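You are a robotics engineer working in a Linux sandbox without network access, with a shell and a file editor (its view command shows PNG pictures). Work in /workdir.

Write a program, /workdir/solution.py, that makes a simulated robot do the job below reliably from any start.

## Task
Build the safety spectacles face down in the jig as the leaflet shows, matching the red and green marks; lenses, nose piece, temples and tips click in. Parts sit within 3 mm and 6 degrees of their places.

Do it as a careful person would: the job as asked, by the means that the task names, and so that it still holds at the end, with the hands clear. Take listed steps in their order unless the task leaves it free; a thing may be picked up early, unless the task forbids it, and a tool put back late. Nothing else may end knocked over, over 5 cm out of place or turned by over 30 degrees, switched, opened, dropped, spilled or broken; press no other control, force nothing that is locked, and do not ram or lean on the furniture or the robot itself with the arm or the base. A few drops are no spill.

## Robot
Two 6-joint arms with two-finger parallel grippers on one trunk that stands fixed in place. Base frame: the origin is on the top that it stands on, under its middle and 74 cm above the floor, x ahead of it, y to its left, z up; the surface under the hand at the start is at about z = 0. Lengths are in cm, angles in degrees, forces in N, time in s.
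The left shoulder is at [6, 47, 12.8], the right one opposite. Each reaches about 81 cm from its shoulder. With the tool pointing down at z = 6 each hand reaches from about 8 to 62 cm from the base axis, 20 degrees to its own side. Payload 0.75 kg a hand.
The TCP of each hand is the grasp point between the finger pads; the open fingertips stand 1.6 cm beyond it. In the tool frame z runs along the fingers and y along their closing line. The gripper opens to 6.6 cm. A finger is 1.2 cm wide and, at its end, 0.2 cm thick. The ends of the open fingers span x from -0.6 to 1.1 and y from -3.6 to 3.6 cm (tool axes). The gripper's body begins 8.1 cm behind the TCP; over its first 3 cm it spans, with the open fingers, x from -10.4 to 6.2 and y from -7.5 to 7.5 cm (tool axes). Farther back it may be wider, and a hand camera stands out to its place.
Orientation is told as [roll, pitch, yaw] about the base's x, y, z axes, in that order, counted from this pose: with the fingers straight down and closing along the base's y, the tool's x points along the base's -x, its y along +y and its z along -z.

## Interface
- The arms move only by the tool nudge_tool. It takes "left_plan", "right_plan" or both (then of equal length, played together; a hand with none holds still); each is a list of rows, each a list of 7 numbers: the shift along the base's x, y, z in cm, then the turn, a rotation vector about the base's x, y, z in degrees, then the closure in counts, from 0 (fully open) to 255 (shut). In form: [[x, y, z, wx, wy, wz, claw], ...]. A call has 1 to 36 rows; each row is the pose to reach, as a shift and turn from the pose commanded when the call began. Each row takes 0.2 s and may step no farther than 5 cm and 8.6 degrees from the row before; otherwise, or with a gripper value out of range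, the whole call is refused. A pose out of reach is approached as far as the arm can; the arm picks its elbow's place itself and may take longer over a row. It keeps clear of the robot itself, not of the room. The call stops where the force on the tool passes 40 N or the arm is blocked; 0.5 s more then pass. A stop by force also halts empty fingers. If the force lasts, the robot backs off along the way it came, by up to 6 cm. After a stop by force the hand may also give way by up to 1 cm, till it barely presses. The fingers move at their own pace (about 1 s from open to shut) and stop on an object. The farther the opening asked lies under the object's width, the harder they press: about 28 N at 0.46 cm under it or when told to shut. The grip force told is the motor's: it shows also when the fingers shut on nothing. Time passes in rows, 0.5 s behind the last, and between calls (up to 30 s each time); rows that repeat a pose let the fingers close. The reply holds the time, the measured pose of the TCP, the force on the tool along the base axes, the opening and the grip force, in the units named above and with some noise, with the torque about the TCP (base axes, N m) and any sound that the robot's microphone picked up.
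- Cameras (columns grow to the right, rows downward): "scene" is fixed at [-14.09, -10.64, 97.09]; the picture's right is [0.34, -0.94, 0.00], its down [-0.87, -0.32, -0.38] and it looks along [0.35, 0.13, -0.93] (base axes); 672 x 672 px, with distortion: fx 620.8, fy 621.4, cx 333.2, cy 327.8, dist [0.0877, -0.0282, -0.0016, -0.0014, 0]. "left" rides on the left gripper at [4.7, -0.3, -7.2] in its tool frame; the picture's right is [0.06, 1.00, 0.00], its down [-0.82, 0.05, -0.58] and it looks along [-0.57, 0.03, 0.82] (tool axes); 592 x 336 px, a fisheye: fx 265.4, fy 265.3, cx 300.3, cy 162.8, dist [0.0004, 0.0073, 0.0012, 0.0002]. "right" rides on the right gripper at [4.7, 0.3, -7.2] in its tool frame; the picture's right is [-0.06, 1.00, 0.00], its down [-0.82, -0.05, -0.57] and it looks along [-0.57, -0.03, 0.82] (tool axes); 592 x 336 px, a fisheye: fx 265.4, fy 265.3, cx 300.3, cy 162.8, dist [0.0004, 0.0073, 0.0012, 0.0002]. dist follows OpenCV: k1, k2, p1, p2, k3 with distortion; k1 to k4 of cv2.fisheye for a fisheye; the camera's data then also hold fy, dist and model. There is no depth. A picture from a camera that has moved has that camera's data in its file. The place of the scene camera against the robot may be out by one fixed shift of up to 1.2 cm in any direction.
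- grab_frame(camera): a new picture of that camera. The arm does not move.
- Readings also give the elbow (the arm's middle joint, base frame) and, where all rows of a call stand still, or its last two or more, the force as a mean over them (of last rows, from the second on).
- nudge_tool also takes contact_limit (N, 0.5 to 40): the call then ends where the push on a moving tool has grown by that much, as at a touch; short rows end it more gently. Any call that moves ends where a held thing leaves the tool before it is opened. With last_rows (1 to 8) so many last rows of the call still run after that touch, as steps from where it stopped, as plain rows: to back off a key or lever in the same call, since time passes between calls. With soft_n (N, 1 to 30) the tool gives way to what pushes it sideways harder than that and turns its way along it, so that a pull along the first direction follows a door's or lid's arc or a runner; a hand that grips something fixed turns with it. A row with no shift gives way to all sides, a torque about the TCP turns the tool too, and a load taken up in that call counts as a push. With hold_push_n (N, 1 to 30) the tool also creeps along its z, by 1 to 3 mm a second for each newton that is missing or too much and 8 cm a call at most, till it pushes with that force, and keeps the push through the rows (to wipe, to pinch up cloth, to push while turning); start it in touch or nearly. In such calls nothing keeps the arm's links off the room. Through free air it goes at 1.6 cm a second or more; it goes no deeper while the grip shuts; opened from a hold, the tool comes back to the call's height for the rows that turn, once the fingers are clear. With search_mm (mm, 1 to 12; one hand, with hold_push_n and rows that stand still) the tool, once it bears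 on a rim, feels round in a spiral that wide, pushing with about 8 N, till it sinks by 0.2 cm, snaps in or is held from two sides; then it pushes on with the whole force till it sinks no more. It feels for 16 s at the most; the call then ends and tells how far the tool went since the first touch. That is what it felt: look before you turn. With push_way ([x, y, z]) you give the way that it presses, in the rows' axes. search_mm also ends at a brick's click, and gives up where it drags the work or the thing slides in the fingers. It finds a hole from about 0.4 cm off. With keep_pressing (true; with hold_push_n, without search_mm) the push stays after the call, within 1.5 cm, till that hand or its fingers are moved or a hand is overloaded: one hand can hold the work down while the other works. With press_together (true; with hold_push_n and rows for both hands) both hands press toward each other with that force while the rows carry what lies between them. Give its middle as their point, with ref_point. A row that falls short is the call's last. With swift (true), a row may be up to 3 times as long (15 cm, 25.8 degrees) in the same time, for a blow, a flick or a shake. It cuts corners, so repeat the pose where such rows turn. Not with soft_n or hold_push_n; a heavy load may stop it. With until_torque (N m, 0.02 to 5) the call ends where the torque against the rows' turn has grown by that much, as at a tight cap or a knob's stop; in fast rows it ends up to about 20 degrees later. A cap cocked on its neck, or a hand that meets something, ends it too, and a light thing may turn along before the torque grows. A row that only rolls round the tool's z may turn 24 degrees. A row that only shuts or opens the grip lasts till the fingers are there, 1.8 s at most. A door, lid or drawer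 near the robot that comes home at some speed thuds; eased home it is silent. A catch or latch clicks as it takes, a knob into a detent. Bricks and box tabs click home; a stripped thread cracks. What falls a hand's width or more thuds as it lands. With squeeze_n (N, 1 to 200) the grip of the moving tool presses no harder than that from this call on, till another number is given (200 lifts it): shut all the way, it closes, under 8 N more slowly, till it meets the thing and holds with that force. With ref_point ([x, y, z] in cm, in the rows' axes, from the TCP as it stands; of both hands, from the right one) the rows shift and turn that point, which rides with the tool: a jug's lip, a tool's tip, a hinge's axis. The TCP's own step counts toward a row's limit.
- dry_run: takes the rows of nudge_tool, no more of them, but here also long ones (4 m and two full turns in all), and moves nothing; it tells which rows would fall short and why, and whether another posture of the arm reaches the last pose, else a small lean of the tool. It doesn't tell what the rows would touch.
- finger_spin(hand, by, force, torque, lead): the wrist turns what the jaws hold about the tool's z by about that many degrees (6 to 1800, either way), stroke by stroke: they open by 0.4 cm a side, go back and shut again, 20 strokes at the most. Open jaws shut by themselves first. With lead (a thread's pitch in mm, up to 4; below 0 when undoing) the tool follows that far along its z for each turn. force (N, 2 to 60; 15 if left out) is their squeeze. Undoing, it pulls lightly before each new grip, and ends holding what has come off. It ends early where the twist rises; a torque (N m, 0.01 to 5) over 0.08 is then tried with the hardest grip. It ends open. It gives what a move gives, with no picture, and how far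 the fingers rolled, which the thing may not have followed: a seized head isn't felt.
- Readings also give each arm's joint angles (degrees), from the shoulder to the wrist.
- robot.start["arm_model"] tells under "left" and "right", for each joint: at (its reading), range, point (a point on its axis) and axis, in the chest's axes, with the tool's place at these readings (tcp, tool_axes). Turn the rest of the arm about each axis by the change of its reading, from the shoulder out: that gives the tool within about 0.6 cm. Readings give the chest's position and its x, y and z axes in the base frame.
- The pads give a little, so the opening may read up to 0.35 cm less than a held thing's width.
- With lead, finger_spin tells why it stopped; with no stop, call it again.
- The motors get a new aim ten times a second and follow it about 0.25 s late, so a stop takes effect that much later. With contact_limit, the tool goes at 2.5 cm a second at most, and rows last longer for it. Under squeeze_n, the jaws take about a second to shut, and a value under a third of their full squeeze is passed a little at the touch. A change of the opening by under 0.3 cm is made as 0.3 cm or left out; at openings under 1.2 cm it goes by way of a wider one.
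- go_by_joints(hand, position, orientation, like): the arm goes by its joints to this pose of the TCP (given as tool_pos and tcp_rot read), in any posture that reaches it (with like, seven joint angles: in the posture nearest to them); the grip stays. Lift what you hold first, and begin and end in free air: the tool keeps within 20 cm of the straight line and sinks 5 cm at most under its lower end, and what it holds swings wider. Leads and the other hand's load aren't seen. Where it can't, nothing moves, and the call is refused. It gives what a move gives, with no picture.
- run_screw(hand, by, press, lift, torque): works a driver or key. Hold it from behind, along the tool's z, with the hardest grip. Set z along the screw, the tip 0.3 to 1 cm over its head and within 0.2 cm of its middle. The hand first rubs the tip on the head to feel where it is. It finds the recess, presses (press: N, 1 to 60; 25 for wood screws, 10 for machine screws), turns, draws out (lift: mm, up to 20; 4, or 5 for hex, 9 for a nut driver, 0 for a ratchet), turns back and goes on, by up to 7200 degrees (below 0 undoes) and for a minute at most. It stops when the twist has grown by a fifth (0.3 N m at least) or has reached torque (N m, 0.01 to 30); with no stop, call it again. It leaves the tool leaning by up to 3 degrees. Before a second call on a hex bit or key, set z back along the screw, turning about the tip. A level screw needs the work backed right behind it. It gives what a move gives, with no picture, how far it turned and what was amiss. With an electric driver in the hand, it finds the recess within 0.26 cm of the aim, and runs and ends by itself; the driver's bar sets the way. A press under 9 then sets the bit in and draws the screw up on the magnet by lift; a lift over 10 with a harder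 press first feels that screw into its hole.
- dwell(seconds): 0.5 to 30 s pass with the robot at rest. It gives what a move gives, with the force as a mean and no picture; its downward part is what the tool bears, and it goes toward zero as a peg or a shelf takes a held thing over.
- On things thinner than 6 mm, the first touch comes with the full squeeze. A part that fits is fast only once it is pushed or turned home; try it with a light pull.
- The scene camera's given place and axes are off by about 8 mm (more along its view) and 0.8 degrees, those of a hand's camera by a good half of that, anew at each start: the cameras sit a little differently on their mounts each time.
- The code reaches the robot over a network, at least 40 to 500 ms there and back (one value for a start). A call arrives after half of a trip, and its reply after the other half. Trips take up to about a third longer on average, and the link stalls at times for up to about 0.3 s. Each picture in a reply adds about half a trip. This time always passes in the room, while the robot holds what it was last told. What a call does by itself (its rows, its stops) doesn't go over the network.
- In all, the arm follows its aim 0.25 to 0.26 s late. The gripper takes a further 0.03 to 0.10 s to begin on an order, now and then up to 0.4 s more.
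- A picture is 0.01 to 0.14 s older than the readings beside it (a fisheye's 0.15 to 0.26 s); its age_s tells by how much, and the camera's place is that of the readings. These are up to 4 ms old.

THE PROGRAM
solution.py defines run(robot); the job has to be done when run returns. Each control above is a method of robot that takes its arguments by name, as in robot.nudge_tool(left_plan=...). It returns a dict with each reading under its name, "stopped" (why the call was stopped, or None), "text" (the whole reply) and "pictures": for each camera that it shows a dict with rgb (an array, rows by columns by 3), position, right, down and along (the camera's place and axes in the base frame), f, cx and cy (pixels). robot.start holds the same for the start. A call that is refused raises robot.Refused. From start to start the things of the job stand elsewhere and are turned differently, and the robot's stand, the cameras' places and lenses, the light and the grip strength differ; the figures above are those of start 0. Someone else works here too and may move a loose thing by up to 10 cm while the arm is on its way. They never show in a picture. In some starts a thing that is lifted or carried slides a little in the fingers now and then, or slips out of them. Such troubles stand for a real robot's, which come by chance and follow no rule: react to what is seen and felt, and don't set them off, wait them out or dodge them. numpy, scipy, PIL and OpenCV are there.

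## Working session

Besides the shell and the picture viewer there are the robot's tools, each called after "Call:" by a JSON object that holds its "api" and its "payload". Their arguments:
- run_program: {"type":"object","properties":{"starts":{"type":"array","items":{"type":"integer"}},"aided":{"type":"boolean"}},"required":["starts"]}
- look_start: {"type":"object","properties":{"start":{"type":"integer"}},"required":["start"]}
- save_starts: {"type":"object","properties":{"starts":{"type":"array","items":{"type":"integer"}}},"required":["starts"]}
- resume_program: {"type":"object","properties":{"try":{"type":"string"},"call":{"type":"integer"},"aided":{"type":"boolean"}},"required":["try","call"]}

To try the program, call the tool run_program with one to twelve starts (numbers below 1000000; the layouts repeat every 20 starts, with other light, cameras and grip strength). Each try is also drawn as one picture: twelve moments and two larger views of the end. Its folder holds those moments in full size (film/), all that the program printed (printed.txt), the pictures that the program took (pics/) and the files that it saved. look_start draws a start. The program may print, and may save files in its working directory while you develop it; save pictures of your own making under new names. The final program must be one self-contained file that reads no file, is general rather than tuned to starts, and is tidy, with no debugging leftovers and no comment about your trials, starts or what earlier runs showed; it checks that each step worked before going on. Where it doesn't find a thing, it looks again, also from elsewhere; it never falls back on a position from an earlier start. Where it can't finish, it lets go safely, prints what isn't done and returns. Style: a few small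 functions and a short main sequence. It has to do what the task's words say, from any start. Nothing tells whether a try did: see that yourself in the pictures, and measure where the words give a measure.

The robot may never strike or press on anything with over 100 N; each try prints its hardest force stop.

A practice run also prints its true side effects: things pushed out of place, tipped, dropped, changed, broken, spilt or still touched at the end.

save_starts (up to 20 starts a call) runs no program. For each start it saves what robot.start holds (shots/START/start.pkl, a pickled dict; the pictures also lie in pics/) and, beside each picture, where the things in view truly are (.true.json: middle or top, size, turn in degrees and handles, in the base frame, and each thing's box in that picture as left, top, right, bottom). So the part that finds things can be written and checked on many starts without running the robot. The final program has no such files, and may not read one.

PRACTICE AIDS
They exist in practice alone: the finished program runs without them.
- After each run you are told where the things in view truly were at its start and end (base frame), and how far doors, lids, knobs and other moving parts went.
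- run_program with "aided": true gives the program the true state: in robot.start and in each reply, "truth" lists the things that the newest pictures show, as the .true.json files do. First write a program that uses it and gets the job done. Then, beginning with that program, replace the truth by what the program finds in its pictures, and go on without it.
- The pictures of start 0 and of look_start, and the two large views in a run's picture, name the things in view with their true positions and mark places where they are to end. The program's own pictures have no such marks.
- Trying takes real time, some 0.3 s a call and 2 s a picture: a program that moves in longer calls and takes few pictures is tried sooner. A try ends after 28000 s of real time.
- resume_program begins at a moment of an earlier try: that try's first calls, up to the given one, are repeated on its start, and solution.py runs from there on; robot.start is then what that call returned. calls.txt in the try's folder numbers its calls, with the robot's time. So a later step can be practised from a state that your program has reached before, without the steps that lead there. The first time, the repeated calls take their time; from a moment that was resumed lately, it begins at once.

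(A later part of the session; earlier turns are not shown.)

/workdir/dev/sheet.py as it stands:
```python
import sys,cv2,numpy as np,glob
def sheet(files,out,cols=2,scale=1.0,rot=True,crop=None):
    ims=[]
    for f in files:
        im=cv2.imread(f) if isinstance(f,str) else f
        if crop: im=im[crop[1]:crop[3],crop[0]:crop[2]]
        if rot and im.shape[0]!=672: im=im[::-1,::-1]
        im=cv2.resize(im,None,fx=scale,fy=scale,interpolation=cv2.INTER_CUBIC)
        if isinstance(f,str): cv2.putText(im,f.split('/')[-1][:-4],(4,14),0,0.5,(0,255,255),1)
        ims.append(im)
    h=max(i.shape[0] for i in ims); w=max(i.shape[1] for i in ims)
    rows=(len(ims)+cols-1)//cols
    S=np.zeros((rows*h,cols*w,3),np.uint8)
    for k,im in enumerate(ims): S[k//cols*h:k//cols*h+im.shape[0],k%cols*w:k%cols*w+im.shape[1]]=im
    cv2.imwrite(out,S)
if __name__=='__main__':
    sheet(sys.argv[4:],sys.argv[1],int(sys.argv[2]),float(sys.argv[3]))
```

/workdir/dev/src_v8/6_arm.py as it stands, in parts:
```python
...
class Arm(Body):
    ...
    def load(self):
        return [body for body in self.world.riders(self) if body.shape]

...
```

```bash
cd /workdir; cat src/1_math.py src/2_shapes.py; cat dev/mk.sh dev/ed.py dev/mk_cell.py
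```

```text
"""Builds the safety spectacles in the jig.

Solid models of the bench, the parts and the fingers are laid on the edges in the hand cameras' pictures.
One Kalman filter holds their poses together with the arms' joint offsets and the cameras' mounts, and the
hands are steered by it. Lengths are in cm; poses are 4x4 matrices in the base frame unless said otherwise.
"""
from collections import namedtuple
from itertools import islice, product

import cv2
import numpy as np
from scipy.linalg import expm
from scipy.ndimage import binary_dilation, binary_erosion, binary_opening
from scipy.spatial import ConvexHull
from scipy.spatial.distance import cdist
from scipy.spatial.transform import Rotation
from scipy.stats.qmc import Halton


class Trouble(Exception):
    """A step did not work."""


def expect(holds, otherwise):
    if not holds:
        raise Trouble(otherwise)


# ---------------------------------------------------------------- poses

def pose(place=(0, 0, 0), turn=(0, 0, 0)):
    """A pose from a place and roll, pitch and yaw in degrees."""
    T = np.eye(4)
    T[:3, :3] = Rotation.from_euler('xyz', turn, degrees=True).as_matrix()
    T[:3, 3] = place
    return T


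def pose_from_axes(place, axes):
    T = pose(place)
    T[:3, :3] = Rotation.from_matrix(np.transpose(axes)).as_matrix()
    return T


inv = np.linalg.inv
DOWN = pose(turn=(0, 180, 0))  # the tool's axes with the fingers straight down


def raised(T, height):
    return pose((0, 0, height)) @ T


def apply(T, points):
    return np.asarray(points, float) @ T[:3, :3].T + T[:3, 3]


def screw(twist):
    """The motion along a twist (shift, turn in radians)."""
    x, y, z, a, b, c = twist
    return expm(np.array([[0, -c, b, x], [c, 0, -a, y], [-b, a, 0, z], [0, 0, 0, 0]]))


def adjoint(T):
    R = T[:3, :3]
    return np.block([[R, np.cross(T[:3, 3], R.T).T], [np.zeros((3, 3)), R]])


def gap(goal, T):
    """The shift and the rotation vector in degrees that take T to the goal."""
    return np.r_[goal[:3, 3] - T[:3, 3], Rotation.from_matrix(goal[:3, :3] @ T[:3, :3].T).as_rotvec(degrees=True)]


def lean(direction):
    """Degrees from straight up."""
    return np.degrees(np.arctan2(norm(direction[:2]), direction[2]))


def norm(v):
    return np.linalg.norm(v, axis=-1)


# ---------------------------------------------------------------- solid models

COLOURS = {  # what faces up, what faces sideways
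    'table': ((75, 150, 128), (75, 150, 128)), 'white': ((222, 220, 215), (130, 130, 120)),
    'metal': ((215, 215, 228), (120, 125, 130)), 'pin': ((150, 150, 150), (130, 130, 128)),
    'red': ((215, 70, 70),) * 2, 'green': ((70, 165, 90),) * 2, 'blue': ((60, 85, 165), (45, 70, 150)),
    'amber': ((205, 135, 10),) * 2, 'orange': ((200, 95, 20), (185, 85, 15)), 'grey': ((95, 98, 102),) * 2,
    'clear': ((140, 152, 152),) * 2, 'hole': ((35, 38, 50),) * 2, 'post': ((100, 100, 100),) * 2,
    'finger': ((25, 25, 25),) * 2, 'print': ((222, 220, 215), (130, 130, 120))}
MATERIALS = list(COLOURS)
SIDES = {'red': 1, 'green': -1}


def features(rgb):
    """Brightness and two hues, all little touched by exposure."""
    g = np.log(np.asarray(rgb, np.float32) + 25)
    return np.stack([g @ np.float32([.3, .55, .15]), g[..., 0] - g[..., 1], g[..., 2] - g[..., 1]], -1)


LOOKS = features([c for pair in COLOURS.values() for c in pair])


class Shape:
    """Convex solids, each (material, corners, spacing of the samples on its edges; 0 if it only hides things)."""

    def __init__(self, solids, berth=0):
        self.berth = berth  # how much wider the hands take it to be
        hulls = [ConvexHull(corners) for _, corners, _ in solids]
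        faces = [h.equations[np.unique(h.equations.round(5), axis=0, return_index=True)[1]] for h in hulls]
        self.planes = np.tile([0., 0, 0, -1], (len(solids), max(map(len, faces)), 1))
        for planes, own in zip(self.planes, faces):
            planes[:len(own)] = own
        self.materials = np.array([MATERIALS.index(s[0]) for s in solids])
        self.centres = np.array([(h.min_bound + h.max_bound) / 2 for h in hulls])
        self.radii = np.array([norm(h.points - c).max() for h, c in zip(hulls, self.centres)])
        wire = np.array([row[:3] for hull, radius in zip(hulls, self.radii) for row in self.samples(hull, .3 + radius / 15)])
        self.wire = np.vstack([wire[np.unique((wire / .3).round(), axis=0, return_index=True)[1]]] + [h.points for h in hulls])
        rows = np.reshape([[*row, material] for hull, solid, material in zip(hulls, solids, self.materials)
                           if solid[2] for row in self.samples(hull, solid[2])], (-1, 13))
        self.points, self.spans, self.normals = rows[:, :3], rows[:, 3:6], rows[:, 6:12].reshape(-1, 2, 3)
        self.edge_materials = rows[:, 12].astype(int)

    @staticmethod
    def samples(hull, spacing):
        """Points along the edges, each with its piece of edge and the normals of the faces that meet there."""
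        normals = hull.equations[:, :3]
        for i, triangle in enumerate(hull.simplices):
            for k, j in enumerate(hull.neighbors[i]):
                if j > i and normals[i] @ normals[j] < .9999:
                    a, b = hull.points[np.delete(triangle, k)]
                    n = max(1, round(norm(b - a) / spacing))
                    for m in range(n):
                        yield [*(a + (b - a) * (m + .5) / n), *((b - a) / n), *normals[i], *normals[j]]

    def fill(self):
        """Points spread evenly through the shape, and their materials."""
        points = self.wire.min(0) + np.ptp(self.wire, axis=0) * Halton(3, scramble=False).random(12000)
        materials = np.full(len(points), -1)
        for planes, material in zip(self.planes, self.materials):
            materials[(points @ planes[:, :3].T + planes[:, 3]).max(1) < 0] = material
        return points[materials >= 0][:700], materials[materials >= 0][:700]

    def cast(self, eye, rays, up):
        """For rays in the shape's frame: the distance to the first hit and the index of its looks."""
        centres = self.centres - eye
        along = rays @ centres.T
        ray, solid = np.nonzero(((centres ** 2).sum(1) - along ** 2 < self.radii ** 2) & (along > -self.radii))
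        normals = self.planes[solid, :, :3]
        slope = np.einsum('pfk,pk->pf', normals, rays[ray]) + 1e-15
        t = -(self.planes[..., :3] @ eye + self.planes[..., 3])[solid] / slope
        entries = np.where(slope < 0, t, -np.inf)
        face, entry = entries.argmax(1), entries.max(1)
        hit = np.nonzero((entry > 0) & (entry < np.where(slope > 0, t, np.inf).min(1)))[0]
        hit = hit[np.argsort(-entry[hit])]
        depth, label = np.full(len(rays), np.inf), np.zeros(len(rays), int)
        depth[ray[hit]] = entry[hit]
        label[ray[hit]] = 2 * self.materials[solid[hit]] + (normals[hit, face[hit]] @ up < .6)
        return depth, label


class Bulk:
    """Shapes at their poses, taken together to tell how near other things come."""

    def __init__(self, solids):
        most = max(shape.planes.shape[1] for shape, _ in solids)
        self.planes = np.vstack([np.pad(shape.planes, ((0, 0), (0, most - shape.planes.shape[1]), (0, 0)), 'edge') @ inv(T)
                                 - (0, 0, 0, shape.berth) for shape, T in solids])
        self.centres = np.vstack([apply(T, shape.centres) for shape, T in solids])
        self.radii = np.concatenate([shape.radii + shape.berth for shape, _ in solids])
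        self.wire = np.vstack([apply(T, shape.wire) for shape, T in solids])

    def distance(self, points, far):
        point, solid = np.nonzero(cdist(points, self.centres) < self.radii + far)
        return np.einsum('pfk,pk->pf', self.planes[solid], np.c_[points, np.ones(len(points))][point]).max(1).min(initial=far)

    def room(self, other, T, far=1.):
        """The gap to the other bulk at pose T, up to `far`."""
        return min(self.distance(apply(T, other.wire), far), other.distance(apply(inv(T), self.wire), far))


def box(xs, ys, zs, at=(0, 0)):
    return np.array([(x + at[0], y + at[1], z) for x in xs for y in ys for z in zs], float)


def slab(half_x, half_y, zs, at=(0, 0)):
    return box((-half_x, half_x), (-half_y, half_y), zs, at)


def prism(outline, zs):
    return np.array([(x, y, z) for x, y in outline for z in zs])


def plate(profile, half_y):
    return np.array([(x, y, z) for x, z in profile for y in (-half_y, half_y)])


def outline(radii, at=(0, 0), side=1):
    angles = np.linspace(0, 2 * np.pi, len(radii), endpoint=False)
    return np.c_[radii * np.cos(angles), side * np.sin(angles) * radii] + at


def disc(radius, zs, at):
    return prism(outline(np.full(14, radius), at), zs)


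LENS_RADII = np.array([1.95, 2.06, 2.33, 2.62, 2.63, 2.54, 2.62, 2.59, 2.3, 2.02,
                       1.94, 2., 2.05, 2.05, 2.07, 2.2, 2.56, 2.57, 2.32, 2.06])
RIM_PROFILE = [(-.14, 0), (-.16, .15), (.11, .57), (.35, .555), (.475, .47), (.465, .11), (.32, 0)]
RIM_Y, SOCKET_X, SOCKET_Y, BRIDGE_X = 3.7, 1., 7.21, .95


def bench_shape():
    """The table with the jig, the two trays and the test ball's block, about the middle of the jig's foot."""
    solids = [('table', slab(70, 90, (-9, -.02)), 0), ('metal', slab(4.96, 11, (-.01, .79)), .7),
              ('white', slab(3.77, 9.43, (.79, 3.01)), .5),
              ('white', slab(8.99, 9.5, (-.01, 1.4), (1, 25.02)), .7), ('white', slab(8, 10, (-.01, 1.43), (0, -25.02)), .7),
              ('hole', slab(.3, .3, (1.3, 1.432), (-3, -30.02)), .15), ('print', slab(2.3, 2.3, (0, 2.2), (18, 27)), 0)]
    for colour, side in SIDES.items():
        solids += [(colour, disc(.56, (2.9, 3.02), (-2.59, 8.52 * side)), .3),
                   ('post', disc(1., (1.4, 2.6), (6, 25.02 + 5 * side)), 0),
                   ('white', slab(3, .4, (1.4, 2.39), (-3.5, 25.02 + 3.7 * side)), 0),
                   ('white', slab(.4, .17, (1.4, 2.9), (-2.5, -20.02 + 2.5 * side)), 0),
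                   ('white', slab(.25, .14, (1.4, 2.6), (5.03, -30.02 + 2.5 * side)), 0)]
        for x, y in ((2.69, 5), (-2.67, 5), (1.02, 8.17)):
            pin = np.vstack([disc(.295, (3, 3.49), (x, y * side)), disc(.2, (3.62,), (x, y * side))])
            solids.append(('pin', pin, .2))
    return Shape(solids)


def leaflet_shape():
    """About the middle of its front edge."""
    return Shape([('print', plate([(0, 0), (0, .6), (15.2, 26.5), (15.9, 26.2), (1, 0)], 21), 1)], 1.)


def stand_shape():
    """The robot's mast and the feet of its arms."""
    solids = [disc(5.5, (0, 3), (0, 0)), disc(3.5, (0, 60), (0, 0))]
    for y in (-47, 47):
        solids += [disc(11.5, (0, 2), (6, y)), disc(7, (0, 16), (6, y))]
    return Shape([('finger', solid, 0) for solid in solids])


def frame_shape():
    solids = [('blue', slab(.63, .9, (0, .59), (BRIDGE_X, 0)), .15), ('hole', slab(.3, .3, (.3, .592), (BRIDGE_X, 0)), .1)]
    for colour, side in SIDES.items():
        socket = (SOCKET_X, SOCKET_Y * side)
        solids += [('blue', slab(.78, .595, (0, 1.095), socket), .15), ('hole', slab(.37, .2, (.5, 1.097), socket), .1),
                   (colour, disc(.19, (1.09, 1.105), (1.58, SOCKET_Y * side)), .1),
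                   ('blue', slab(.68, .2, (0, .5), (SOCKET_X, 6.5 * side)), 0)]
        rim = np.array([prism(outline(LENS_RADII + out, (0, RIM_Y * side), side), (z,)) for out, z in RIM_PROFILE])
        solids += [('blue', np.vstack([rim[:, k - 1], rim[:, k]]), .3) for k in range(len(LENS_RADII))]
    return Shape(solids)


def lens_shape(colour):
    side = SIDES[colour]
    return Shape([('amber', prism(outline(LENS_RADII, side=side), (.05, .44)), .3),
                  (colour, disc(.4, (.3, .445), (.2, .66 * side)), .2)])


def nose_shape():
    """About the middle of the block's underside, with the peg below it."""
    prong = plate([(0, -.05), (0, .9), (-1.09, 1.33), (-1.92, .81), (-1.85, -.07)], .18)
    prong = apply(pose((-.54, .57, 0), (0, 0, -19)), prong)
    return Shape([('grey', slab(.57, .76, (0, .9)), .1), ('grey', slab(.26, .26, (-.52, 0)), .1),
                  ('grey', prong, .1), ('grey', prong * [1, -1, 1], .1)])


def temple_shape(colour):
    return Shape([('pin', slab(.3, .15, (0, .8)), .1), ('blue', slab(.425, .195, (.8, 4.43)), .2),
                  (colour, slab(.45, .2, (4.43, 5.63)), .15),
                  ('blue', np.vstack([slab(.43, .195, (5.63,)), slab(.265, .15, (9.6,))]), .2),
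                  ('blue', slab(.25, .14, (9.6, 11.2)), .15),
                  ('finger', slab(.27, .16, (11.08, 11.22)), 0)])  # its end may shine or not


def shield_shape():
    wing = [(-.63, 0), (-.63, 3.62), (-1.58, 3.51), (-2.8, 2.6), (-3.39, 1.19), (-3.39, 0)]
    return Shape([('clear', slab(.63, .39, (0, 2.16)), .15), ('clear', plate(wing, .12), .15)])


def tip_shape():
    neck = [(-.5, 1.68), (.5, 1.68), (.41, 2.6), (-.6, 2.55)]
    bend = [(-.6, 2.55), (.41, 2.6), (-1.57, 5.13), (-2.11, 5.14), (-2.39, 4.78), (-2.35, 4.43)]
    return Shape([('orange', slab(.5, .305, (0, 1.68)), .15), *(('orange', plate(p, .305), .15) for p in (neck, bend))])


def finger_shape(side):
    """In the tool frame, with the gripper shut."""
    end, waist = box((-.18, .83), (-.01, .11), (1.7,)), box((-1.7, 1.68), (.42, 1.92), (-2.5,))
    waist[:, 0] += (waist[:, 0] > 0) * (waist[:, 1] < 1) * .4
    root = box((-3, 3.2), (.5, 3.2), (-4.6, -6.5))
    return Shape([('finger', np.vstack([end, waist]) * [1, side, 1], .25), ('finger', np.vstack([waist, root]) * [1, side, 1], 0)])


def gripper_shape():
    """What lies behind the fingers: the camera, the rail, a second camera and the wrist."""
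    return Shape([('finger', solid, 0) for solid in (
        plate([(2, -9), (2, -7.8), (5.2, -6.9), (6.3, -8.1), (5.2, -9.4)], 1.5),
        box((-2.2, 2.4), (-7.5, 7.5), (-11.1, -8.1)), slab(3.2, 3.3, (-11.1, -6.5)),
        plate([(-3, -10.8), (-10.5, -9.5), (-11.7, -12), (-7, -14.7), (-3, -14)], 2.8), slab(4.2, 4.2, (-24, -11)))])
cd /workdir; cat src/*.py dev/dbg.py "$@" > solution.py; python -c "import ast;ast.parse(open('solution.py').read())"
S,V,W,F,A,C,K=('/workdir/src/'+n for n in ('2_shapes.py','3_view.py','4_world.py','5_find.py','6_arm.py','7_cell.py','8_skills.py'))
def sub(f,a,b):
    s=open(f).read(); assert s.count(a)==1,(f,a,s.count(a)); open(f,'w').write(s.replace(a,b))
def between(f,a,b,new):
    s=open(f).read(); i=s.index(a); j=s.index(b,i); open(f,'w').write(s[:i]+new+s[j:])
exec(open('/workdir/dev/off.py').read())
def at_mark(run,name):
    start,_=pickle.load(open(f'/workdir/runs/{run}/snaps.pkl','rb')); M=pickle.load(open(f'/workdir/runs/{run}/marks.pkl','rb'))
    c=Cell(Fake(start)); n,st,extra=M[name]; D=restore(c.world,st)
    for k,b in D.items(): vars(b).update(extra[k])
    return c,D
```

```bash
cd /workdir; cat src/3_view.py src/4_world.py src/5_find.py
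```

```text
# ---------------------------------------------------------------- pictures

class View:
    """One picture with its lens model; T is the camera's pose as the robot tells it."""

    def __init__(self, picture):
        self.f = np.array([picture['f'], picture.get('fy', picture['f'])], float)
        self.centre = np.array([picture['cx'], picture['cy']], float)
        self.dist = np.array(picture.get('dist', np.zeros(5)), float)
        self.fisheye = picture.get('model') == 'fisheye'
        self.T = pose_from_axes(picture['position'], [picture['right'], picture['down'], picture['along']])
        self.rgb = cv2.GaussianBlur(np.asarray(picture['rgb'], np.float32), (0, 0), .6)
        self.size = np.array(self.rgb.shape[1::-1])

    def stretch(self, r):
        """How far out in the picture a ray lies, against how far out it would without distortion."""
        k = self.dist
        return np.polyval([*k[3::-1], 1] if self.fisheye else [k[4], k[1], k[0], 1], np.minimum(r, 1.5) ** 2)

    def project(self, points):
        """The pixels of points in the camera's frame."""
        r, z = norm(points[..., :2]) + 1e-12, points[..., 2]
        out = np.arctan2(r, z) if self.fisheye else r / np.maximum(z, 1e-3)
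        return points[..., :2] * (out * self.stretch(out) / r)[..., None] * self.f + self.centre

    def rays(self, pixels):
        flat = (pixels - self.centre) / self.f
        seen = out = norm(flat) + 1e-12
        for _ in range(6):
            out = seen / self.stretch(out)
        angle = out if self.fisheye else np.arctan(out)
        return np.c_[flat * (np.sin(angle) / seen)[:, None], np.cos(angle)]

    def shows(self, pixels):
        inside = ((pixels > 4) & (pixels < self.size - 5)).all(-1)
        return inside & (norm(pixels - self.centre) < 285) if self.fisheye else inside

    def cast(self, scene, eye, pixels):
        """Depth and looks of what the scene, a list of (shape, pose), shows at these pixels."""
        rays = self.rays(pixels) @ eye[:3, :3].T
        depth, label = np.full(len(rays), np.inf), np.zeros(len(rays), int)
        for shape, T in scene:
            own_depth, own_label = shape.cast(apply(inv(T), eye[:3, 3]), rays @ T[:3, :3], T[2, :3])
            label = np.where(own_depth < depth, own_label, label)
            depth = np.minimum(depth, own_depth)
        return depth, label

    def edges(self, shape, T, scene, eye):
        """The samples on the shape's edges that should show: point, normal in the picture, change of looks, weight."""
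        facing = np.einsum('nsk,nk->ns', shape.normals, apply(inv(T), eye[:3, 3]) - shape.points) > 0
        up = shape.normals @ T[2, :3] > .6
        i = np.nonzero((facing[:, 0] != facing[:, 1]) | (facing.all(1) & (up[:, 0] != up[:, 1])))[0]
        to_camera = inv(eye) @ T
        i = i[self.shows(self.project(apply(to_camera, shape.points[i])))]
        points, spans = apply(to_camera, shape.points[i]), shape.spans[i] @ to_camera[:3, :3].T
        pixels = self.project(points)
        along = self.project(points + spans / 2) - self.project(points - spans / 2)
        length = norm(along) + 1e-12
        across = along[:, ::-1] * [-1, 1] / length[:, None]
        probes = np.vstack([pixels + s * across for s in (-.05, .05, -1.6, 1.6)])
        depth, label = (a.reshape(4, -1) for a in self.cast(scene, eye, probes))
        change = LOOKS[label[1]] - LOOKS[label[0]]
        own = label // 2 == shape.edge_materials[i]
        good = own[:2].any(0) & (depth[:2].min(0) > norm(points) - .12) & (norm(change) > .24)
        good &= (norm(LOOKS[label[:2]] - LOOKS[label[2:]]) < .2).all(0)
        good &= (own | (label // 2 != MATERIALS.index('finger')) | (depth > norm(points) + .6)).all(0)
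        good &= (shape.edge_materials[i] != MATERIALS.index('clear')) | (depth.max(0) < 70)  # the room's looks are unknown
        good &= ~((shape.points[i, 2] == -.01) & (shape.spans[i, 2] == 0))  # a foot's edge lies in its own shadow
        return shape.points[i][good], across[good], change[good], np.minimum(length[good] / 5, 1)

    def locate(self, pixels, across, change, reach):
        """How far along each normal the picture shows that change of looks, and how clearly (0 to 1)."""
        offsets = np.arange(-2 * round(reach) - 2, 2 * round(reach) + 3) / 2
        profile = 0
        for aside in (-.8, 0, .8):
            at = (pixels + aside * across[:, ::-1] * [1, -1])[:, None] + offsets[:, None] * across[:, None]
            profile = profile + cv2.remap(self.rgb, at.astype(np.float32), None, cv2.INTER_LINEAR,
                                          borderMode=cv2.BORDER_REPLICATE) / 3
        looks, offsets, n = features(profile), offsets[1:-1], np.arange(len(pixels))
        match = np.einsum('nsk,nk->ns', looks[:, 2:] - looks[:, :-2], change) / (change ** 2).sum(1)[:, None]
        peak = (match[:, 1:-1] >= match[:, :-2]) & (match[:, 1:-1] > match[:, 2:])
        score = peak * np.minimum(match[:, 1:-1], .3) * np.exp(-.5 * (offsets[1:-1] / (reach + .5)) ** 2)
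        k = score.argmax(1) + 1
        clear = (score.max(1) > 0) * (match[n, k] > .07) * np.minimum(match[n, k] / .2, 1)
        slope = profile[:, 2:] - profile[:, :-2]
        steepness = np.einsum('nsk,nk->ns', slope, slope[n, k])
        near = np.clip(k[:, None] + np.arange(-2, 3), 1, len(offsets) - 2)
        k = near[n, steepness[n[:, None], near].argmax(1)]
        before, middle, after = (steepness[n, k + d] for d in (-1, 0, 1))
        return offsets[k] + np.clip((before - after) / np.minimum(before - 2 * middle + after, -1e-9) / 4, -.5, .5), clear

    def contrast(self, pixels, across, change, blur):
        """For each set of pixels, how well the blurred picture shows the changes of looks there (1: fully)."""
        looks = cv2.GaussianBlur(features(self.rgb), (0, 0), blur)
        ahead, behind = (cv2.remap(looks, (pixels + s * blur * across).astype(np.float32), None, cv2.INTER_NEAREST)
                         for s in (1, -1))
        match = np.einsum('tnk,nk->tn', ahead - behind, change) / (change ** 2).sum(1) / .68
        return (match.clip(-.3, 1) * self.shows(pixels)).mean(1)


# ---------------------------------------------------------------- where things are

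class Body:
    """Something with a pose T; its error is a twist in the base frame, held at `slot` in the world's state."""

    def __init__(self, world, name, T, shape=None):
        self.name, self.T, self.shape = name, T, shape
        self.slot = slice(len(world.cov), len(world.cov) + 6)
        self.base = None  # what it rides on
        self.tracked = True  # whether pictures are searched for its edges
        self.match, self.proof = None, 0  # the share of its edges that the last picture bore out, and how many those were
        world.cov = np.pad(world.cov, (0, 6))
        world.bodies.append(self)

    def correct(self, twist):
        self.T = screw(twist) @ self.T

    def solids(self):
        return [(self.shape, self.T)] if self.shape else []


class World:
    def __init__(self, reading):
        self.reading, self.bodies, self.cov = reading, [], np.zeros((0, 0))
        self.random = np.random.default_rng(0)
        self.clicked = False  # whether a click has been heard since work on the present part began

    def riders(self, body):
        """The body and all that moves with it."""
        return [body] + [r for b in self.bodies if b.base is body for r in self.riders(b)]

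    def put(self, body, base, T):
        """Starts the body anew at pose T, as well known as its base."""
        body.base, body.T = base, T
        self.cov[body.slot] = self.cov[base.slot]
        self.cov[:, body.slot] = self.cov[:, base.slot]
        return body

    def loosen(self, body, shift, turn, about=None):
        """Admits that the body may have moved by about so much (cm, degrees) in the frame `about`, or its own."""
        spread = np.r_[np.broadcast_to(shift, 3), np.radians(np.broadcast_to(turn, 3))]
        effect = np.zeros((len(self.cov), 6))
        for rider in self.riders(body):
            effect[rider.slot] = adjoint(body.T if about is None else about) * spread
        self.cov += effect @ effect.T

    def move(self, body, step, cause=None, effect=None):
        """Moves the body and its riders; `effect` tells how the error of `cause` shows in that step."""
        change = np.eye(len(self.cov))
        for rider in self.riders(body):
            rider.T = step @ rider.T
            change[rider.slot, rider.slot] = adjoint(step)
            if cause:
                change[rider.slot, cause.slot] = effect
        self.cov = change @ self.cov @ change.T

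    def scene(self):
        return [solid for body in self.bodies for solid in body.solids()]

    def obstacles(self, *but):
        apart = [rider for body in but for rider in self.riders(body)]
        return Bulk([solid for body in self.bodies if body not in apart for solid in body.solids()])

    def sight(self, view, camera, body):
        """The body's visible edge samples, with how they move in the picture with the state; None if too few."""
        parts = [(apply(T, edges[0]), *edges[1:]) for shape, T in body.solids()
                 for edges in [view.edges(shape, T, self.scene(), camera.T)]]
        if sum(len(p[0]) for p in parts) < 8:
            return None
        points, across, change, weight = map(np.concatenate, zip(*parts))
        to_camera = inv(camera.T)
        pixels = view.project(apply(to_camera, points))
        pull = np.array([((view.project(apply(to_camera, points + d)) - pixels) * across).sum(1)
                         for d in np.eye(3) * 1e-4]).T * 1e4
        slope = np.zeros((len(points), len(self.cov)))
        slope[:, body.slot] = np.c_[pull, np.cross(points, pull)]
        slope[:, camera.slot] -= slope[:, body.slot]
        return points, pixels, across, change, weight, slope

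    def spread(self, slope):
        """How many pixels the less certain samples may be off."""
        return np.percentile(np.einsum('ni,ni->n', slope @ self.cov, slope), 80) ** .5

    def posterior(self, slope, weight):
        return np.linalg.solve(np.eye(len(self.cov)) + self.cov @ (slope.T * weight) @ slope, self.cov)

    def correct(self, errors):
        for body in self.bodies:
            body.correct(errors[body.slot])

    def search(self, view, camera, body):
        """Draws poses for a body whose place in the picture is too uncertain to follow its edges, and heeds the best."""
        points, pixels, across, change, weight, slope = self.sight(view, camera, body)
        few = self.random.permutation(len(points))[:150]
        pick = np.eye(len(self.cov))[body.slot] - np.eye(len(self.cov))[camera.slot]
        prior = pick @ self.cov @ pick.T
        middle, blur = points.mean(0), np.clip(self.spread(slope) / 4, 2, 8)
        twists = self.random.multivariate_normal(np.zeros(6), prior * 1.5, 4000, check_valid='ignore')
        for _ in range(4):
            turns = Rotation.from_rotvec(twists[:, 3:]).as_matrix()
            moved = (points[few] - middle) @ turns.transpose(0, 2, 1) + (
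                middle + twists[:, :3] + np.cross(twists[:, 3:], middle))[:, None]
            score = view.contrast(view.project(apply(inv(camera.T), moved)), across[few], change[few], blur)
            best = twists[np.argsort(-score)[:25]]
            scatter = .3 * np.cov(best.T) + prior * (blur / self.spread(slope) / 2) ** 2
            twists = np.repeat(best, 40, 0) + self.random.multivariate_normal(np.zeros(6), scatter, 1000, check_valid='ignore')
            blur = max(2, blur * .65)
        weight = np.full(len(points), 2 / len(points))
        self.cov = self.posterior(slope, weight)
        self.correct(self.cov @ (slope.T * weight) @ slope[:, body.slot] @ best[0])

    def fit(self, view, camera, bodies):
        """Corrects all poses by how the edges of these bodies lie in the picture."""
        for body in bodies:
            body.match = None
        for body in bodies:
            sight = self.sight(view, camera, body)
            if sight and self.spread(sight[-1]) > 5:
                self.search(view, camera, body)
        total, reach = np.zeros(len(self.cov)), {}
        for narrowing in (1, .6, .3, 0):
            rows = []
            for body in bodies:
                if sight := self.sight(view, camera, body):
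                    _, pixels, across, change, weight, slope = sight
                    wide = max(2, narrowing * reach.setdefault(body, np.clip(2 + 2.5 * self.spread(slope), 3, 12)))
                    miss, clear = view.locate(pixels, across, change, wide)
                    body.proof = weight @ ((abs(miss) < 1) & (clear > 0))
                    body.match = body.proof / weight.sum()
                    belief = 1 if narrowing else np.clip((body.match - .4) / .3, 0, 1)
                    rows.append((slope, miss, weight * clear * belief, np.full(len(miss), wide / 4)))
            if not rows:
                return
            slope, miss, weight, scale = map(np.concatenate, zip(*rows))
            step = np.zeros(len(total))
            for softening in (3, 1.5, 1):
                trust = weight / (1 + ((miss - slope @ step) / scale / softening) ** 2)
                cov = self.posterior(slope, trust)
                step = cov @ (slope.T * trust) @ (miss + slope @ total) - total
            self.correct(step)
            total += step
        self.cov = (cov + cov.T) / 2

    def remember(self):
        return self.cov.copy(), [dict(vars(body)) for body in self.bodies]

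    def recall(self, memory):
        self.cov = memory[0].copy()
        for body, state in zip(self.bodies, memory[1]):
            vars(body).update(state)

    def observe(self, view, camera, bodies, doubts):
        """Fits the picture. Where a body in doubt is not borne out, it tries again with that body loosened."""
        before = self.remember()
        self.fit(view, camera, bodies)
        for body, looseness in doubts:
            if body.match is not None and body.match < .72:
                first, match, proof = self.remember(), body.match, body.proof
                self.recall(before)
                self.loosen(body, *looseness)
                loosened = self.remember()
                self.fit(view, camera, bodies)
                if (body.match or 0) > max(.65, match + .15) and body.proof > 1.15 * proof + 3:
                    before = loosened
                else:
                    self.recall(first)



# ---------------------------------------------------------------- loose parts

RANGES = {  # of the features, once a picture is balanced on the table's mat
    'blue': ((0, -1, .22), (6, .1, 2)), 'amber': ((4.3, .05, -3), (6, 1, -.45)), 'orange': ((4.2, .2, -2), (6, 1, -.3)),
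    'grey': ((0, -.26, -.25), (5.15, .12, .22)), 'clear': ((4.9, -.42, -.12), (5.75, .05, .18)),
    'red': ((4.3, .3, -.4), (6, 2, .4)), 'green': ((4.4, -2, -1), (6, -.2, .1))}
ALIKE = {'blue': ['blue'], 'amber': ['amber', 'orange'], 'orange': ['amber', 'orange', 'red'],
         'grey': ['grey', 'finger', 'post', 'pin', 'hole'], 'clear': ['clear', 'metal', 'post', 'pin']}
OTHER = {'red': 'green', 'green': 'red'}


def balanced(view, label):
    """The picture's features, with the mat brought to its usual looks, and where it shows just what the labels say."""
    looks, plain = features(view.rgb), np.zeros(label.shape, bool)
    for region in (label == k for k in np.nonzero(np.bincount(label.ravel()) > 1500)[0]):
        off = looks[region] - np.median(looks[region], 0)
        tint = norm(off[:, 1:])
        plain[region] = (tint < np.clip(2.2 * np.median(tint), .02, .15)) & (abs(off[:, 0]) < .45)
    mat = looks[(label == 0) & (looks[..., 1] < -.3)]
    return looks + LOOKS[0] - (np.median(mat, 0) if len(mat) else LOOKS[0]), plain


class Sighting:
    """What a picture says about a lost part: for it where its colour shows unaccounted for, against it where all is plain."""

    def __init__(self, world, view, camera, part):
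        self.view, self.camera, self.eye, material = view, camera, camera.T, part.kind.material
        self.memory = world.remember()
        pixels = np.indices(view.size // 2).T * 2 + .5
        depth, label = (a.reshape(pixels.shape[:2]).repeat(2, 0).repeat(2, 1)
                        for a in view.cast(world.scene(), camera.T, pixels.reshape(-1, 2)))
        alike = np.isin(label // 2, [MATERIALS.index(m) for m in ALIKE[material] + ['print']]) | (depth > 150)
        if material in ('grey', 'clear'):  # so are shaded sides, and borders where colours mix
            alike |= (label % 2 == 1) | (label != np.roll(label, (1, 1), (0, 1)))
        alike = binary_dilation(alike, iterations=2)
        looks, plain = balanced(view, label)
        shown = {name: cv2.inRange(looks, *limits) > 0 for name, limits in RANGES.items()}
        own = binary_opening(shown[material] & ~alike & ~plain, np.ones((2, 2)))
        marked, foreign = (shown[part.colour], shown[OTHER[part.colour]]) if part.kind in (LENS, TEMPLE) else (False, False)
        inside, self.patches = np.zeros_like(own), []
        count, blobs = cv2.connectedComponents(np.uint8(binary_dilation(own, iterations=9 if part.kind in (LENS, TEMPLE) else 2)))
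        for blob in (own & (blobs == k) for k in range(1, count)):
            pixels, far = np.argwhere(blob)[:, ::-1], np.median(depth[blob]) - .7
            hull = cv2.fillConvexPoly(np.uint8(blob), cv2.convexHull(pixels), 1) > 0
            inside |= hull & (part.kind in (LENS, TEMPLE))
            place, size = apply(self.eye, far * view.rays(pixels.mean(0)[None])[0]), len(pixels) * (far / view.f[0]) ** 2 / part.kind.area
            mistaken = (hull & foreign & ~plain).sum() > 4 * (hull & marked).sum() + len(pixels) / 100
            if .1 < size < 4 and (abs(place - (26, 0, 0)) < (32, 56, 6)).all() and not mistaken:
                self.patches.append((place, abs(np.log(size))))
        evidence = np.select([own, alike & shown[material], plain, binary_erosion(inside, iterations=3) & foreign,
                              binary_dilation(inside)], [1, 0, -1, -25, .7], -.4)
        self.maps = np.dstack([evidence, (inside & marked) - .2, depth.clip(0, 200)]).astype(np.float32)

    def dot(self, part):
        """If the part is a lens that faces the camera: whether its dot shows."""
        T = inv(self.eye) @ part.T
        if part.kind is LENS and T[:3, 2] @ T[:3, 3] < -.55 * norm(T[:3, 3]):
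            x, y = np.int32(self.view.project(apply(T, part.model.centres[1])))
            return (self.maps[y - 8:y + 9, x - 8:x + 9, 1] > 0).sum() > 8

    def places(self, near, within):
        """Where patches of the part's colour lie, those of a likely size and near that place first."""
        ranked = sorted(self.patches, key=lambda patch: patch[1] + 3 * norm(patch[0] - near) / within)
        return [place for place, _ in ranked if norm(place - near) < within]


class Window:
    """A sighting redrawn as a coarse pinhole picture about a place, for trying outlines on."""

    def __init__(self, sighting, part, place):
        eye, cell = sighting.eye, (part.kind.area / 250) ** .5
        self.line = place - eye[:3, 3]
        self.side, self.f = int((4 * part.radius + 4) / cell), norm(self.line) / cell
        self.from_base = inv(pose_from_axes(eye[:3, 3], Rotation.align_vectors([(0, 0, 1)], [self.line])[0].as_matrix()))
        rays = np.dstack([(np.indices((self.side,) * 2).T + .5 - self.side / 2) / self.f, np.ones((self.side,) * 2)])
        pixels = sighting.view.project(rays @ (self.from_base @ eye)[:3, :3])
        blurred = cv2.GaussianBlur(sighting.maps, (0, 0), .3 * sighting.view.f[0] / self.f)
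        maps = cv2.remap(blurred, np.float32(pixels), None, cv2.INTER_LINEAR) * sighting.view.shows(pixels)[..., None]
        self.evidence, self.marked, self.depth = maps.reshape(-1, 3).T
        self.depth /= norm(rays).ravel()

    def cells(self, poses, points):
        """For each pose the cells that the points fall in; negative for points behind or in a known thing."""
        x, y, z = np.float32(self.from_base[:3] @ poses).swapaxes(0, 1) @ np.float32([*points.T, np.ones(len(points))])
        column, row = (np.int32(a * np.float32(self.f) / z + self.side / 2).clip(1, self.side - 1) for a in (x, y))
        cells = row * self.side + column
        return np.where(self.depth[cells] > z - .2, cells, -cells)

    def support(self, poses, points, evidence):
        """For each pose: the evidence in the cells that the points cover, and how many those are."""
        cells = np.sort(self.cells(poses, points))
        fresh = np.diff(cells, prepend=0) != 0
        return (np.where(cells > 0, evidence[cells], np.float32(-.2)) * fresh).sum(1), fresh.sum(1)


def recognise(part, sightings, place, random):
    """The poses near that place in which the part's outline is best borne out, each with how well.

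    Many poses are drawn where the pictures agree on the part's colour, and the best are improved by ever smaller steps.
    A step holds a turn, a shift, and a small shift of its own for each picture.
    """
    points, materials = part.model.fill()
    middle, marks = points.mean(0), np.isin(materials, [MATERIALS.index(m) for m in SIDES])
    points, windows = points - middle, [Window(sighting, part, place) for sighting in sightings]

    def rate(turns, shifts):
        poses, total, area = np.tile(np.eye(4), (len(turns), 1, 1)), 0, 0
        poses[:, :3, :3] = turns.as_matrix()
        for window, own in zip(windows, shifts[:, 1:].swapaxes(0, 1)):
            poses[:, :3, 3] = shifts[:, 0] + own
            support, count = window.support(poses, points, window.evidence)
            facing = (poses[:, :3, 2] @ window.line < 0) | (part.kind is not LENS)
            total += support + 4 * facing * window.support(poses, points[marks], window.marked)[0] - count * norm(own) ** 2
            area += count
        return total + area * (.03 * poses[:, 2, 2] - .03 * (shifts[:, 0, 2] - place[2])), total / area

    seeds = place * (1, 1, 0) + random.uniform((-1, -1, 0), (1, 1, 1.4), (400000, 3)) * (part.radius + 3)
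    likely = sum(np.where(cells > 0, w.evidence[cells], -.5) for w in windows for cells in w.cells(np.eye(4)[None], seeds))
    turns, shifts = Rotation.random(6000, random), np.zeros((6000, len(windows) + 1, 3))
    shifts[:, 0] = random.choice(seeds[np.argsort(-likely.clip(None, .6 * len(windows)))[:300]], (6000, 2)).mean(1)
    shifts[:, 0] -= turns.apply(random.choice(points, 6000)) * random.uniform(0, .6, (6000, 1))
    best = np.argsort(-rate(turns, shifts)[0])[:120]
    scale = np.array([(points.var(0).sum() - points.var(0) + .3) ** -.5, .4 + .3 * points.std(0), *[(.15,) * 3] * len(windows)])
    for size in .35 * .87 ** np.arange(15):
        turns, shifts, each = turns[best], shifts[best], np.repeat(np.arange(len(best)), 16)
        steps = random.normal(0, size * scale, (len(each), *scale.shape))
        steps[:, 1] = turns[each].apply(steps[:, 1])
        scores = rate(turns[each] * Rotation.from_rotvec(steps[:, 0]), shifts[each] + steps[:, 1:])[0]
        steps = steps[np.argsort(-scores.reshape(-1, 16))[:, :4] + np.arange(0, len(each), 16)[:, None]].mean(1)
        turns, shifts = turns * Rotation.from_rotvec(steps[:, 0]), shifts + steps[:, 1:]
        scores, shares = rate(turns, shifts)
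        best = np.argsort(-scores)
        twins = np.tril(abs(turns[best].as_quat() @ turns[best].as_quat().T) > .99, -1).sum(1)
        best = best[twins <= 10 * size][:int(.85 * len(best)) + 1]
    return [(pose_from_axes(shifts[k, 0], turns[k].as_matrix().T) @ pose(-middle), shares[k])
            for k in best[:5] if shares[k] > .1 and scores[k] > .75 * scores.max()]
```

```bash
cd /workdir; export OMP_NUM_THREADS=1 OPENBLAS_NUM_THREADS=1; cat dev/off.py; cat dev/dbg.py | head -120; python - <<'E'
import pickle
M=pickle.load(open('/workdir/runs/037_start95/marks.pkl','rb')); print(list(M))
M=pickle.load(open('/workdir/runs/037_start106/marks.pkl','rb')); print(list(M))
E
```

```text
import glob,sys,pickle,os
sys.path.insert(0,'/workdir/dev')
for f in sorted(glob.glob('/workdir/src/*.py')): exec(compile(open(f).read(),f,'exec'))
exec(open('/workdir/dev/dbg.py').read())
from sheet import sheet
class Fake:
    def __init__(s,start): s.start=start
def overlay(w,view,camera,s=2,bodies=None):
    im=cv2.resize(np.ascontiguousarray(np.asarray(view.pic['rgb'])[...,::-1]),None,fx=s,fy=s,interpolation=cv2.INTER_CUBIC)
    for b in bodies or w.bodies:
        g=b.solids() and w.sight(view,camera,b)
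        if not g: continue
        miss,clear=view.locate(g[1],g[2],g[3],2)
        for p,m,c in zip(g[1],miss,clear): cv2.circle(im,tuple(np.round(((p+.5)*s-.5)*16).astype(int).tolist()),13,(255,0,255) if c>0 and abs(m)<1 else (0,255,255),-1,cv2.LINE_AA,4)
    return im
def snaps(run):
    start,S=pickle.load(open(f'/workdir/runs/{run}/snaps.pkl','rb'))
    for s in S: s[0]['rgb']=cv2.imdecode(s[0]['rgb'],1)
    return start,S
def shot(k): return pickle.load(open(f'/workdir/shots/{k}/start.pkl','rb'))
def truth(k):
    import json; D={}
    for f in glob.glob(f'/workdir/shots/{k}/pics/*.true.json'):
        for t in json.load(open(f))['things']: D.setdefault(t['name'],t)
    return D

import pickle as _pk, time as _tm, traceback as _tb
np.set_printoptions(precision=2, suppress=True, linewidth=200)
SNAPS = []; CALLS = []; VERBOSE = True; LOG = []; MARKS = {}; TRUTH = {}; CELL = [None]; NOW = [0, 0.]; STATE = None; ONLY = None
SEEN = []; HIST = []
def true_of(p):
    key = p.name.split()[-1]; est = apply(p.T, (p.model.wire.min(0) + p.model.wire.max(0)) / 2)
    c = [t for t in SEEN if key in t['name'] and (key not in ('lens', 'temple') or t['name'].startswith(p.colour))]
    if not c: return None
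    t = min(c, key=lambda t: norm(np.array(t['centre']) - est)); return est - t['centre'], t
def terr(p):
    a = true_of(p)
    if a is None: return '(unseen)'
    b = true_of(p.home) if isinstance(p.home, Part) else None
    return '(err %s tilt %s yaw %s z %s)' % (a[0] - (b[0] if b else 0), a[1].get('tilt'), a[1]['yaw'], a[1]['centre'][2])
def log(*a): LOG.append('%4d %5.0f ' % tuple(NOW) + ' '.join(map(str, a)))
def short(n): return ''.join(x[:3] for x in n.split() if x not in ('side', 'ear'))
def world_state(w): return dict(cov=w.cov.copy(), bodies={b.name: (None if b.T is None else b.T.copy(), getattr(b, 'base', None) and b.base.name, getattr(b, 'angles', None), getattr(b, 'width', None), b.match, b.shape is not None) for b in w.bodies})
def rel(a, b):
    T = inv(a.T if hasattr(a, 'T') and not isinstance(a, np.ndarray) else a) @ (b if isinstance(b, np.ndarray) else b.T)
    return np.r_[T[:3, 3], Rotation.from_matrix(T[:3, :3]).as_euler('xyz', degrees=True)]
_vinit = View.__init__
def vinit(s, p): _vinit(s, p); s.pic = p
View.__init__ = vinit
def snapping(f):
    def g(w, view, camera, bodies, *a):
        if getattr(w, 'inner', 0): return f(w, view, camera, bodies, *a)
        before = world_state(w); t = _tm.process_time(); w.inner = 1
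        try: f(w, view, camera, bodies, *a)
        finally: w.inner = 0
        pic = dict(view.pic); pic['rgb'] = cv2.imencode('.jpg', np.asarray(pic['rgb'], np.uint8), [1, 97, cv2.IMWRITE_JPEG_SAMPLING_FACTOR, cv2.IMWRITE_JPEG_SAMPLING_FACTOR_444])[1]
        SNAPS.append((pic, camera.name, [b.name for b in bodies], before, world_state(w)))
        watch = [d[0] for d in (a[0] if a else [])]
        moved = ''.join(' |%s moved %s' % (short(b.name), rel(inv(before['bodies'][camera.name][0]) @ before['bodies'][b.name][0], inv(camera.T) @ b.T)) for b in dict.fromkeys(watch))
        log('   look', len(SNAPS) - 1, camera.name[:1], '%.1fs' % (_tm.process_time() - t), ' '.join('%s:%.2f' % (short(b.name), b.match) for b in bodies if b.match is not None and (b.match < .6 or b.name in ('bench', 'frame') or b in watch or len(bodies) < 3)), moved)
    return g
World.fit = snapping(World.fit); World.observe = snapping(World.observe)
class Counted:
    def __init__(s, robot, start=None): s.robot, s.Refused = robot, robot.Refused; s.start = start or robot.start
    def __getattr__(s, k):
        def call(**kw):
            r = getattr(s.robot, k)(**kw); NOW[0] += 1; NOW[1] = r.get('time_s', NOW[1])
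            CALLS.append((NOW[0], k, kw, {a: b for a, b in r.items() if a not in ('pictures', 'text', 'truth')}, {n: [p[x] for x in ('position', 'right', 'down', 'along')] for n, p in (r.get('pictures') or {}).items()}))
            for t in r.get('truth') or []: TRUTH[t['name']] = t
            if r.get('truth'): SEEN[:] = r['truth']; HIST.append((NOW[0], r['truth']))
            if r.get('heard') or r.get('stopped'): log('   !!', r.get('heard'), r.get('stopped'))
            if 'search_mm' in kw: log('   search', [l for l in r['text'].split('\n') if not l.startswith(('left', 'right', 'chest', 'time', 'truth'))][:3])
            return r
        return call
def mark(c, name):
    extra = {b.name: {k: v for k, v in vars(b).items() if isinstance(v, (np.ndarray, int, float, str, bool, np.floating, np.integer, np.bool_)) and k != 'slot'} for b in c.world.bodies}
    MARKS[name] = (NOW[0], world_state(c.world), extra); log('MARK', name)
def restore(w, st):
    D = {b.name: b for b in w.bodies}; w.cov = st['cov'].copy()
    for n, (T, base, ang, width, match, known) in st['bodies'].items():
        b = D[n]; b.T = None if T is None else T.copy(); b.base = D.get(base); b.match = match
        if hasattr(b, 'model'): b.shape = b.model if known else None
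        if n == 'leaflet': b.shape = (b.shape or leaflet_shape()) if known else None; b.tracked = False
        if ang is not None: b.angles = ang
        if width is not None: b.width = width
    return D
def state_of(a):
    out = []
    for x in a:
        if isinstance(x, Part): out += [short(x.name), rel(x.seat(), x), terr(x)]
        elif isinstance(x, Hand): out += [x.side[0], 'w%.2f' % x.width] + ([rel(x.load()[0].seat(), x.load()[0])] if x.load() and not any(isinstance(y, Part) for y in a) else [])
    return out
def gtext(r): return '%s %s w%.2f open %.1f %s' % (r.hand.side, 'direct' if r.slide else 'STAGE', r.pinch.width, r.opening, rel(np.eye(4), r.T @ pose(PAD) @ DOWN).round(1))
def traced(f, entry=False):
    def g(*a, **k):
        t = _tm.process_time()
        try: r = f(*a, **k)
        except Trouble as e: log(' ', f.__name__, 'TROUBLE', e); raise
        show = (r.hand.side, 'direct' if r.slide else 'STAGE', 'w', r.pinch.width, 'open %.1f' % r.opening, rel(np.eye(4), r.T @ pose(PAD) @ DOWN), '%.1fs' % (_tm.process_time() - t)) if isinstance(r, Grip) else [(rel(np.eye(4), x[0]), '%.2f' % x[1]) for x in r[:1]] if f.__name__ == 'recognise' else (r,) if isinstance(r, (bool, np.bool_)) else ()
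        log(' ', f.__name__, *show, *state_of(a), *([np.array(a[-1])] if f.__name__ in ('examine',) else []), *(['inhand', rel(a[1].T @ a[1].grip.T, a[1].grip.hand), 'grip', gtext(a[1].grip)] if f.__name__ == 'take' else []))
        return r
    return g
for _n in 'take hover lay thread plug press set_down recognise leave recover'.split():
    if _n in globals(): globals()[_n] = traced(globals()[_n])
Cell.examine = traced(Cell.examine)
_face = Cell.face
def face(c, hand, target, *a):
    r = _face(c, hand, target, *a); s = hand.camera.T[:3, 3] - target
    log('  face', hand.side[0], r, 'far %.0f az %.0f el %.0f' % (norm(s), np.degrees(np.arctan2(s[1], s[0])), 90 - lean(s))); return r
Cell.face = face
TRACE = []
_sink = Hand.sink
def sink(s, body, goal, *a, **k):
    n = NOW[0]; _sink(s, body, goal, *a, **k); TRACE.append((n, NOW[0], goal, body.T.copy(), a, k))
    log('    sink', NOW[0] - n, 'off', body.T[:3, 3] - goal[:3, 3], 'F', s.force.round(0), 'lead', s.lead)
Hand.sink = sink
_go = Hand.go
def go(s, goal, within=.4, *a, **k):
    n = NOW[0]; r = _go(s, goal, within, *a, **k)
    if np.min(within) < .15 or not r: log('   go', r, NOW[0] - n, rel(goal @ pose(PAD), s.T @ pose(PAD)), s.force.round(0))
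    return r
Hand.go = go
DROP = {}; FAILS = {}; GIVE_UP = [99]
_play = Hand.play
def play(s, rows, **k):
    load = s.load(); name = load and short(load[0].name)
    if name and name in DROP and load[0].grip.slide and s.claw == 255 and np.any(rows):
        plan = DROP[name]
        if plan < 1 and len(rows) > 8 or plan >= 1 and (load[0].near_seat(1, load[0].kind.mouth + plan, 20)):
            del DROP[name]
            if plan < 1: _play(s, rows[:int(len(rows) * plan) + 1], **k)
            log('DROP', name, load[0].T[:3, 3] - CELL[0].bench.T[:3, 3])
            s.claw = int(np.clip(255 * (1 - (s.width + 1.2) / FULL_WIDTH), 0, 255)); _play(s, [np.zeros(6)] * 6); raise Trouble('dropped on purpose')
    return _play(s, rows, **k)
Hand.play = play
_done = Part.done
Part.done = lambda p: _done(p) or any(FAILS.get(q, 0) >= GIVE_UP[0] for q in (p, *p.supports()))
_mount = mount
def mount(c, part):
    CELL[0] = c; name = short(part.name)
    if ONLY and name not in ONLY or NOW[0] > 2000: raise SystemExit
    mark(c, name + str(sum(k.startswith(name) for k in MARKS)))
    try: _mount(c, part)
    except Trouble as e: log('TROUBLE', part.name, e); FAILS[part] = FAILS.get(part, 0) + 1 + 2 * ('nowhere' in str(e)); raise
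    finally: log('END', short(part.name), _done(part), rel(part.seat(), part), terr(part), 'frame', rel(c.frame.seat(), c.frame), terr(c.frame))
['fra0', 'redlen0', 'grelen0', 'nospie0', 'redtem0', 'gretem0', 'greshi0', 'redshi0', 'redshi1', 'redshi2', 'redshi3', 'redshi4', 'redshi5', 'redshi6', 'redshi7', 'redshi8', 'redshi9', 'redshi10', 'redshi11']
['fra0', 'redlen0', 'grelen0', 'nospie0', 'nospie1', 'gretem0', 'redtem0', 'greshi0', 'redshi0', 'redtip0', 'redtip1', 'redtip2', 'redtip3', 'gretip0', 'redtip4', 'redtip5']
```

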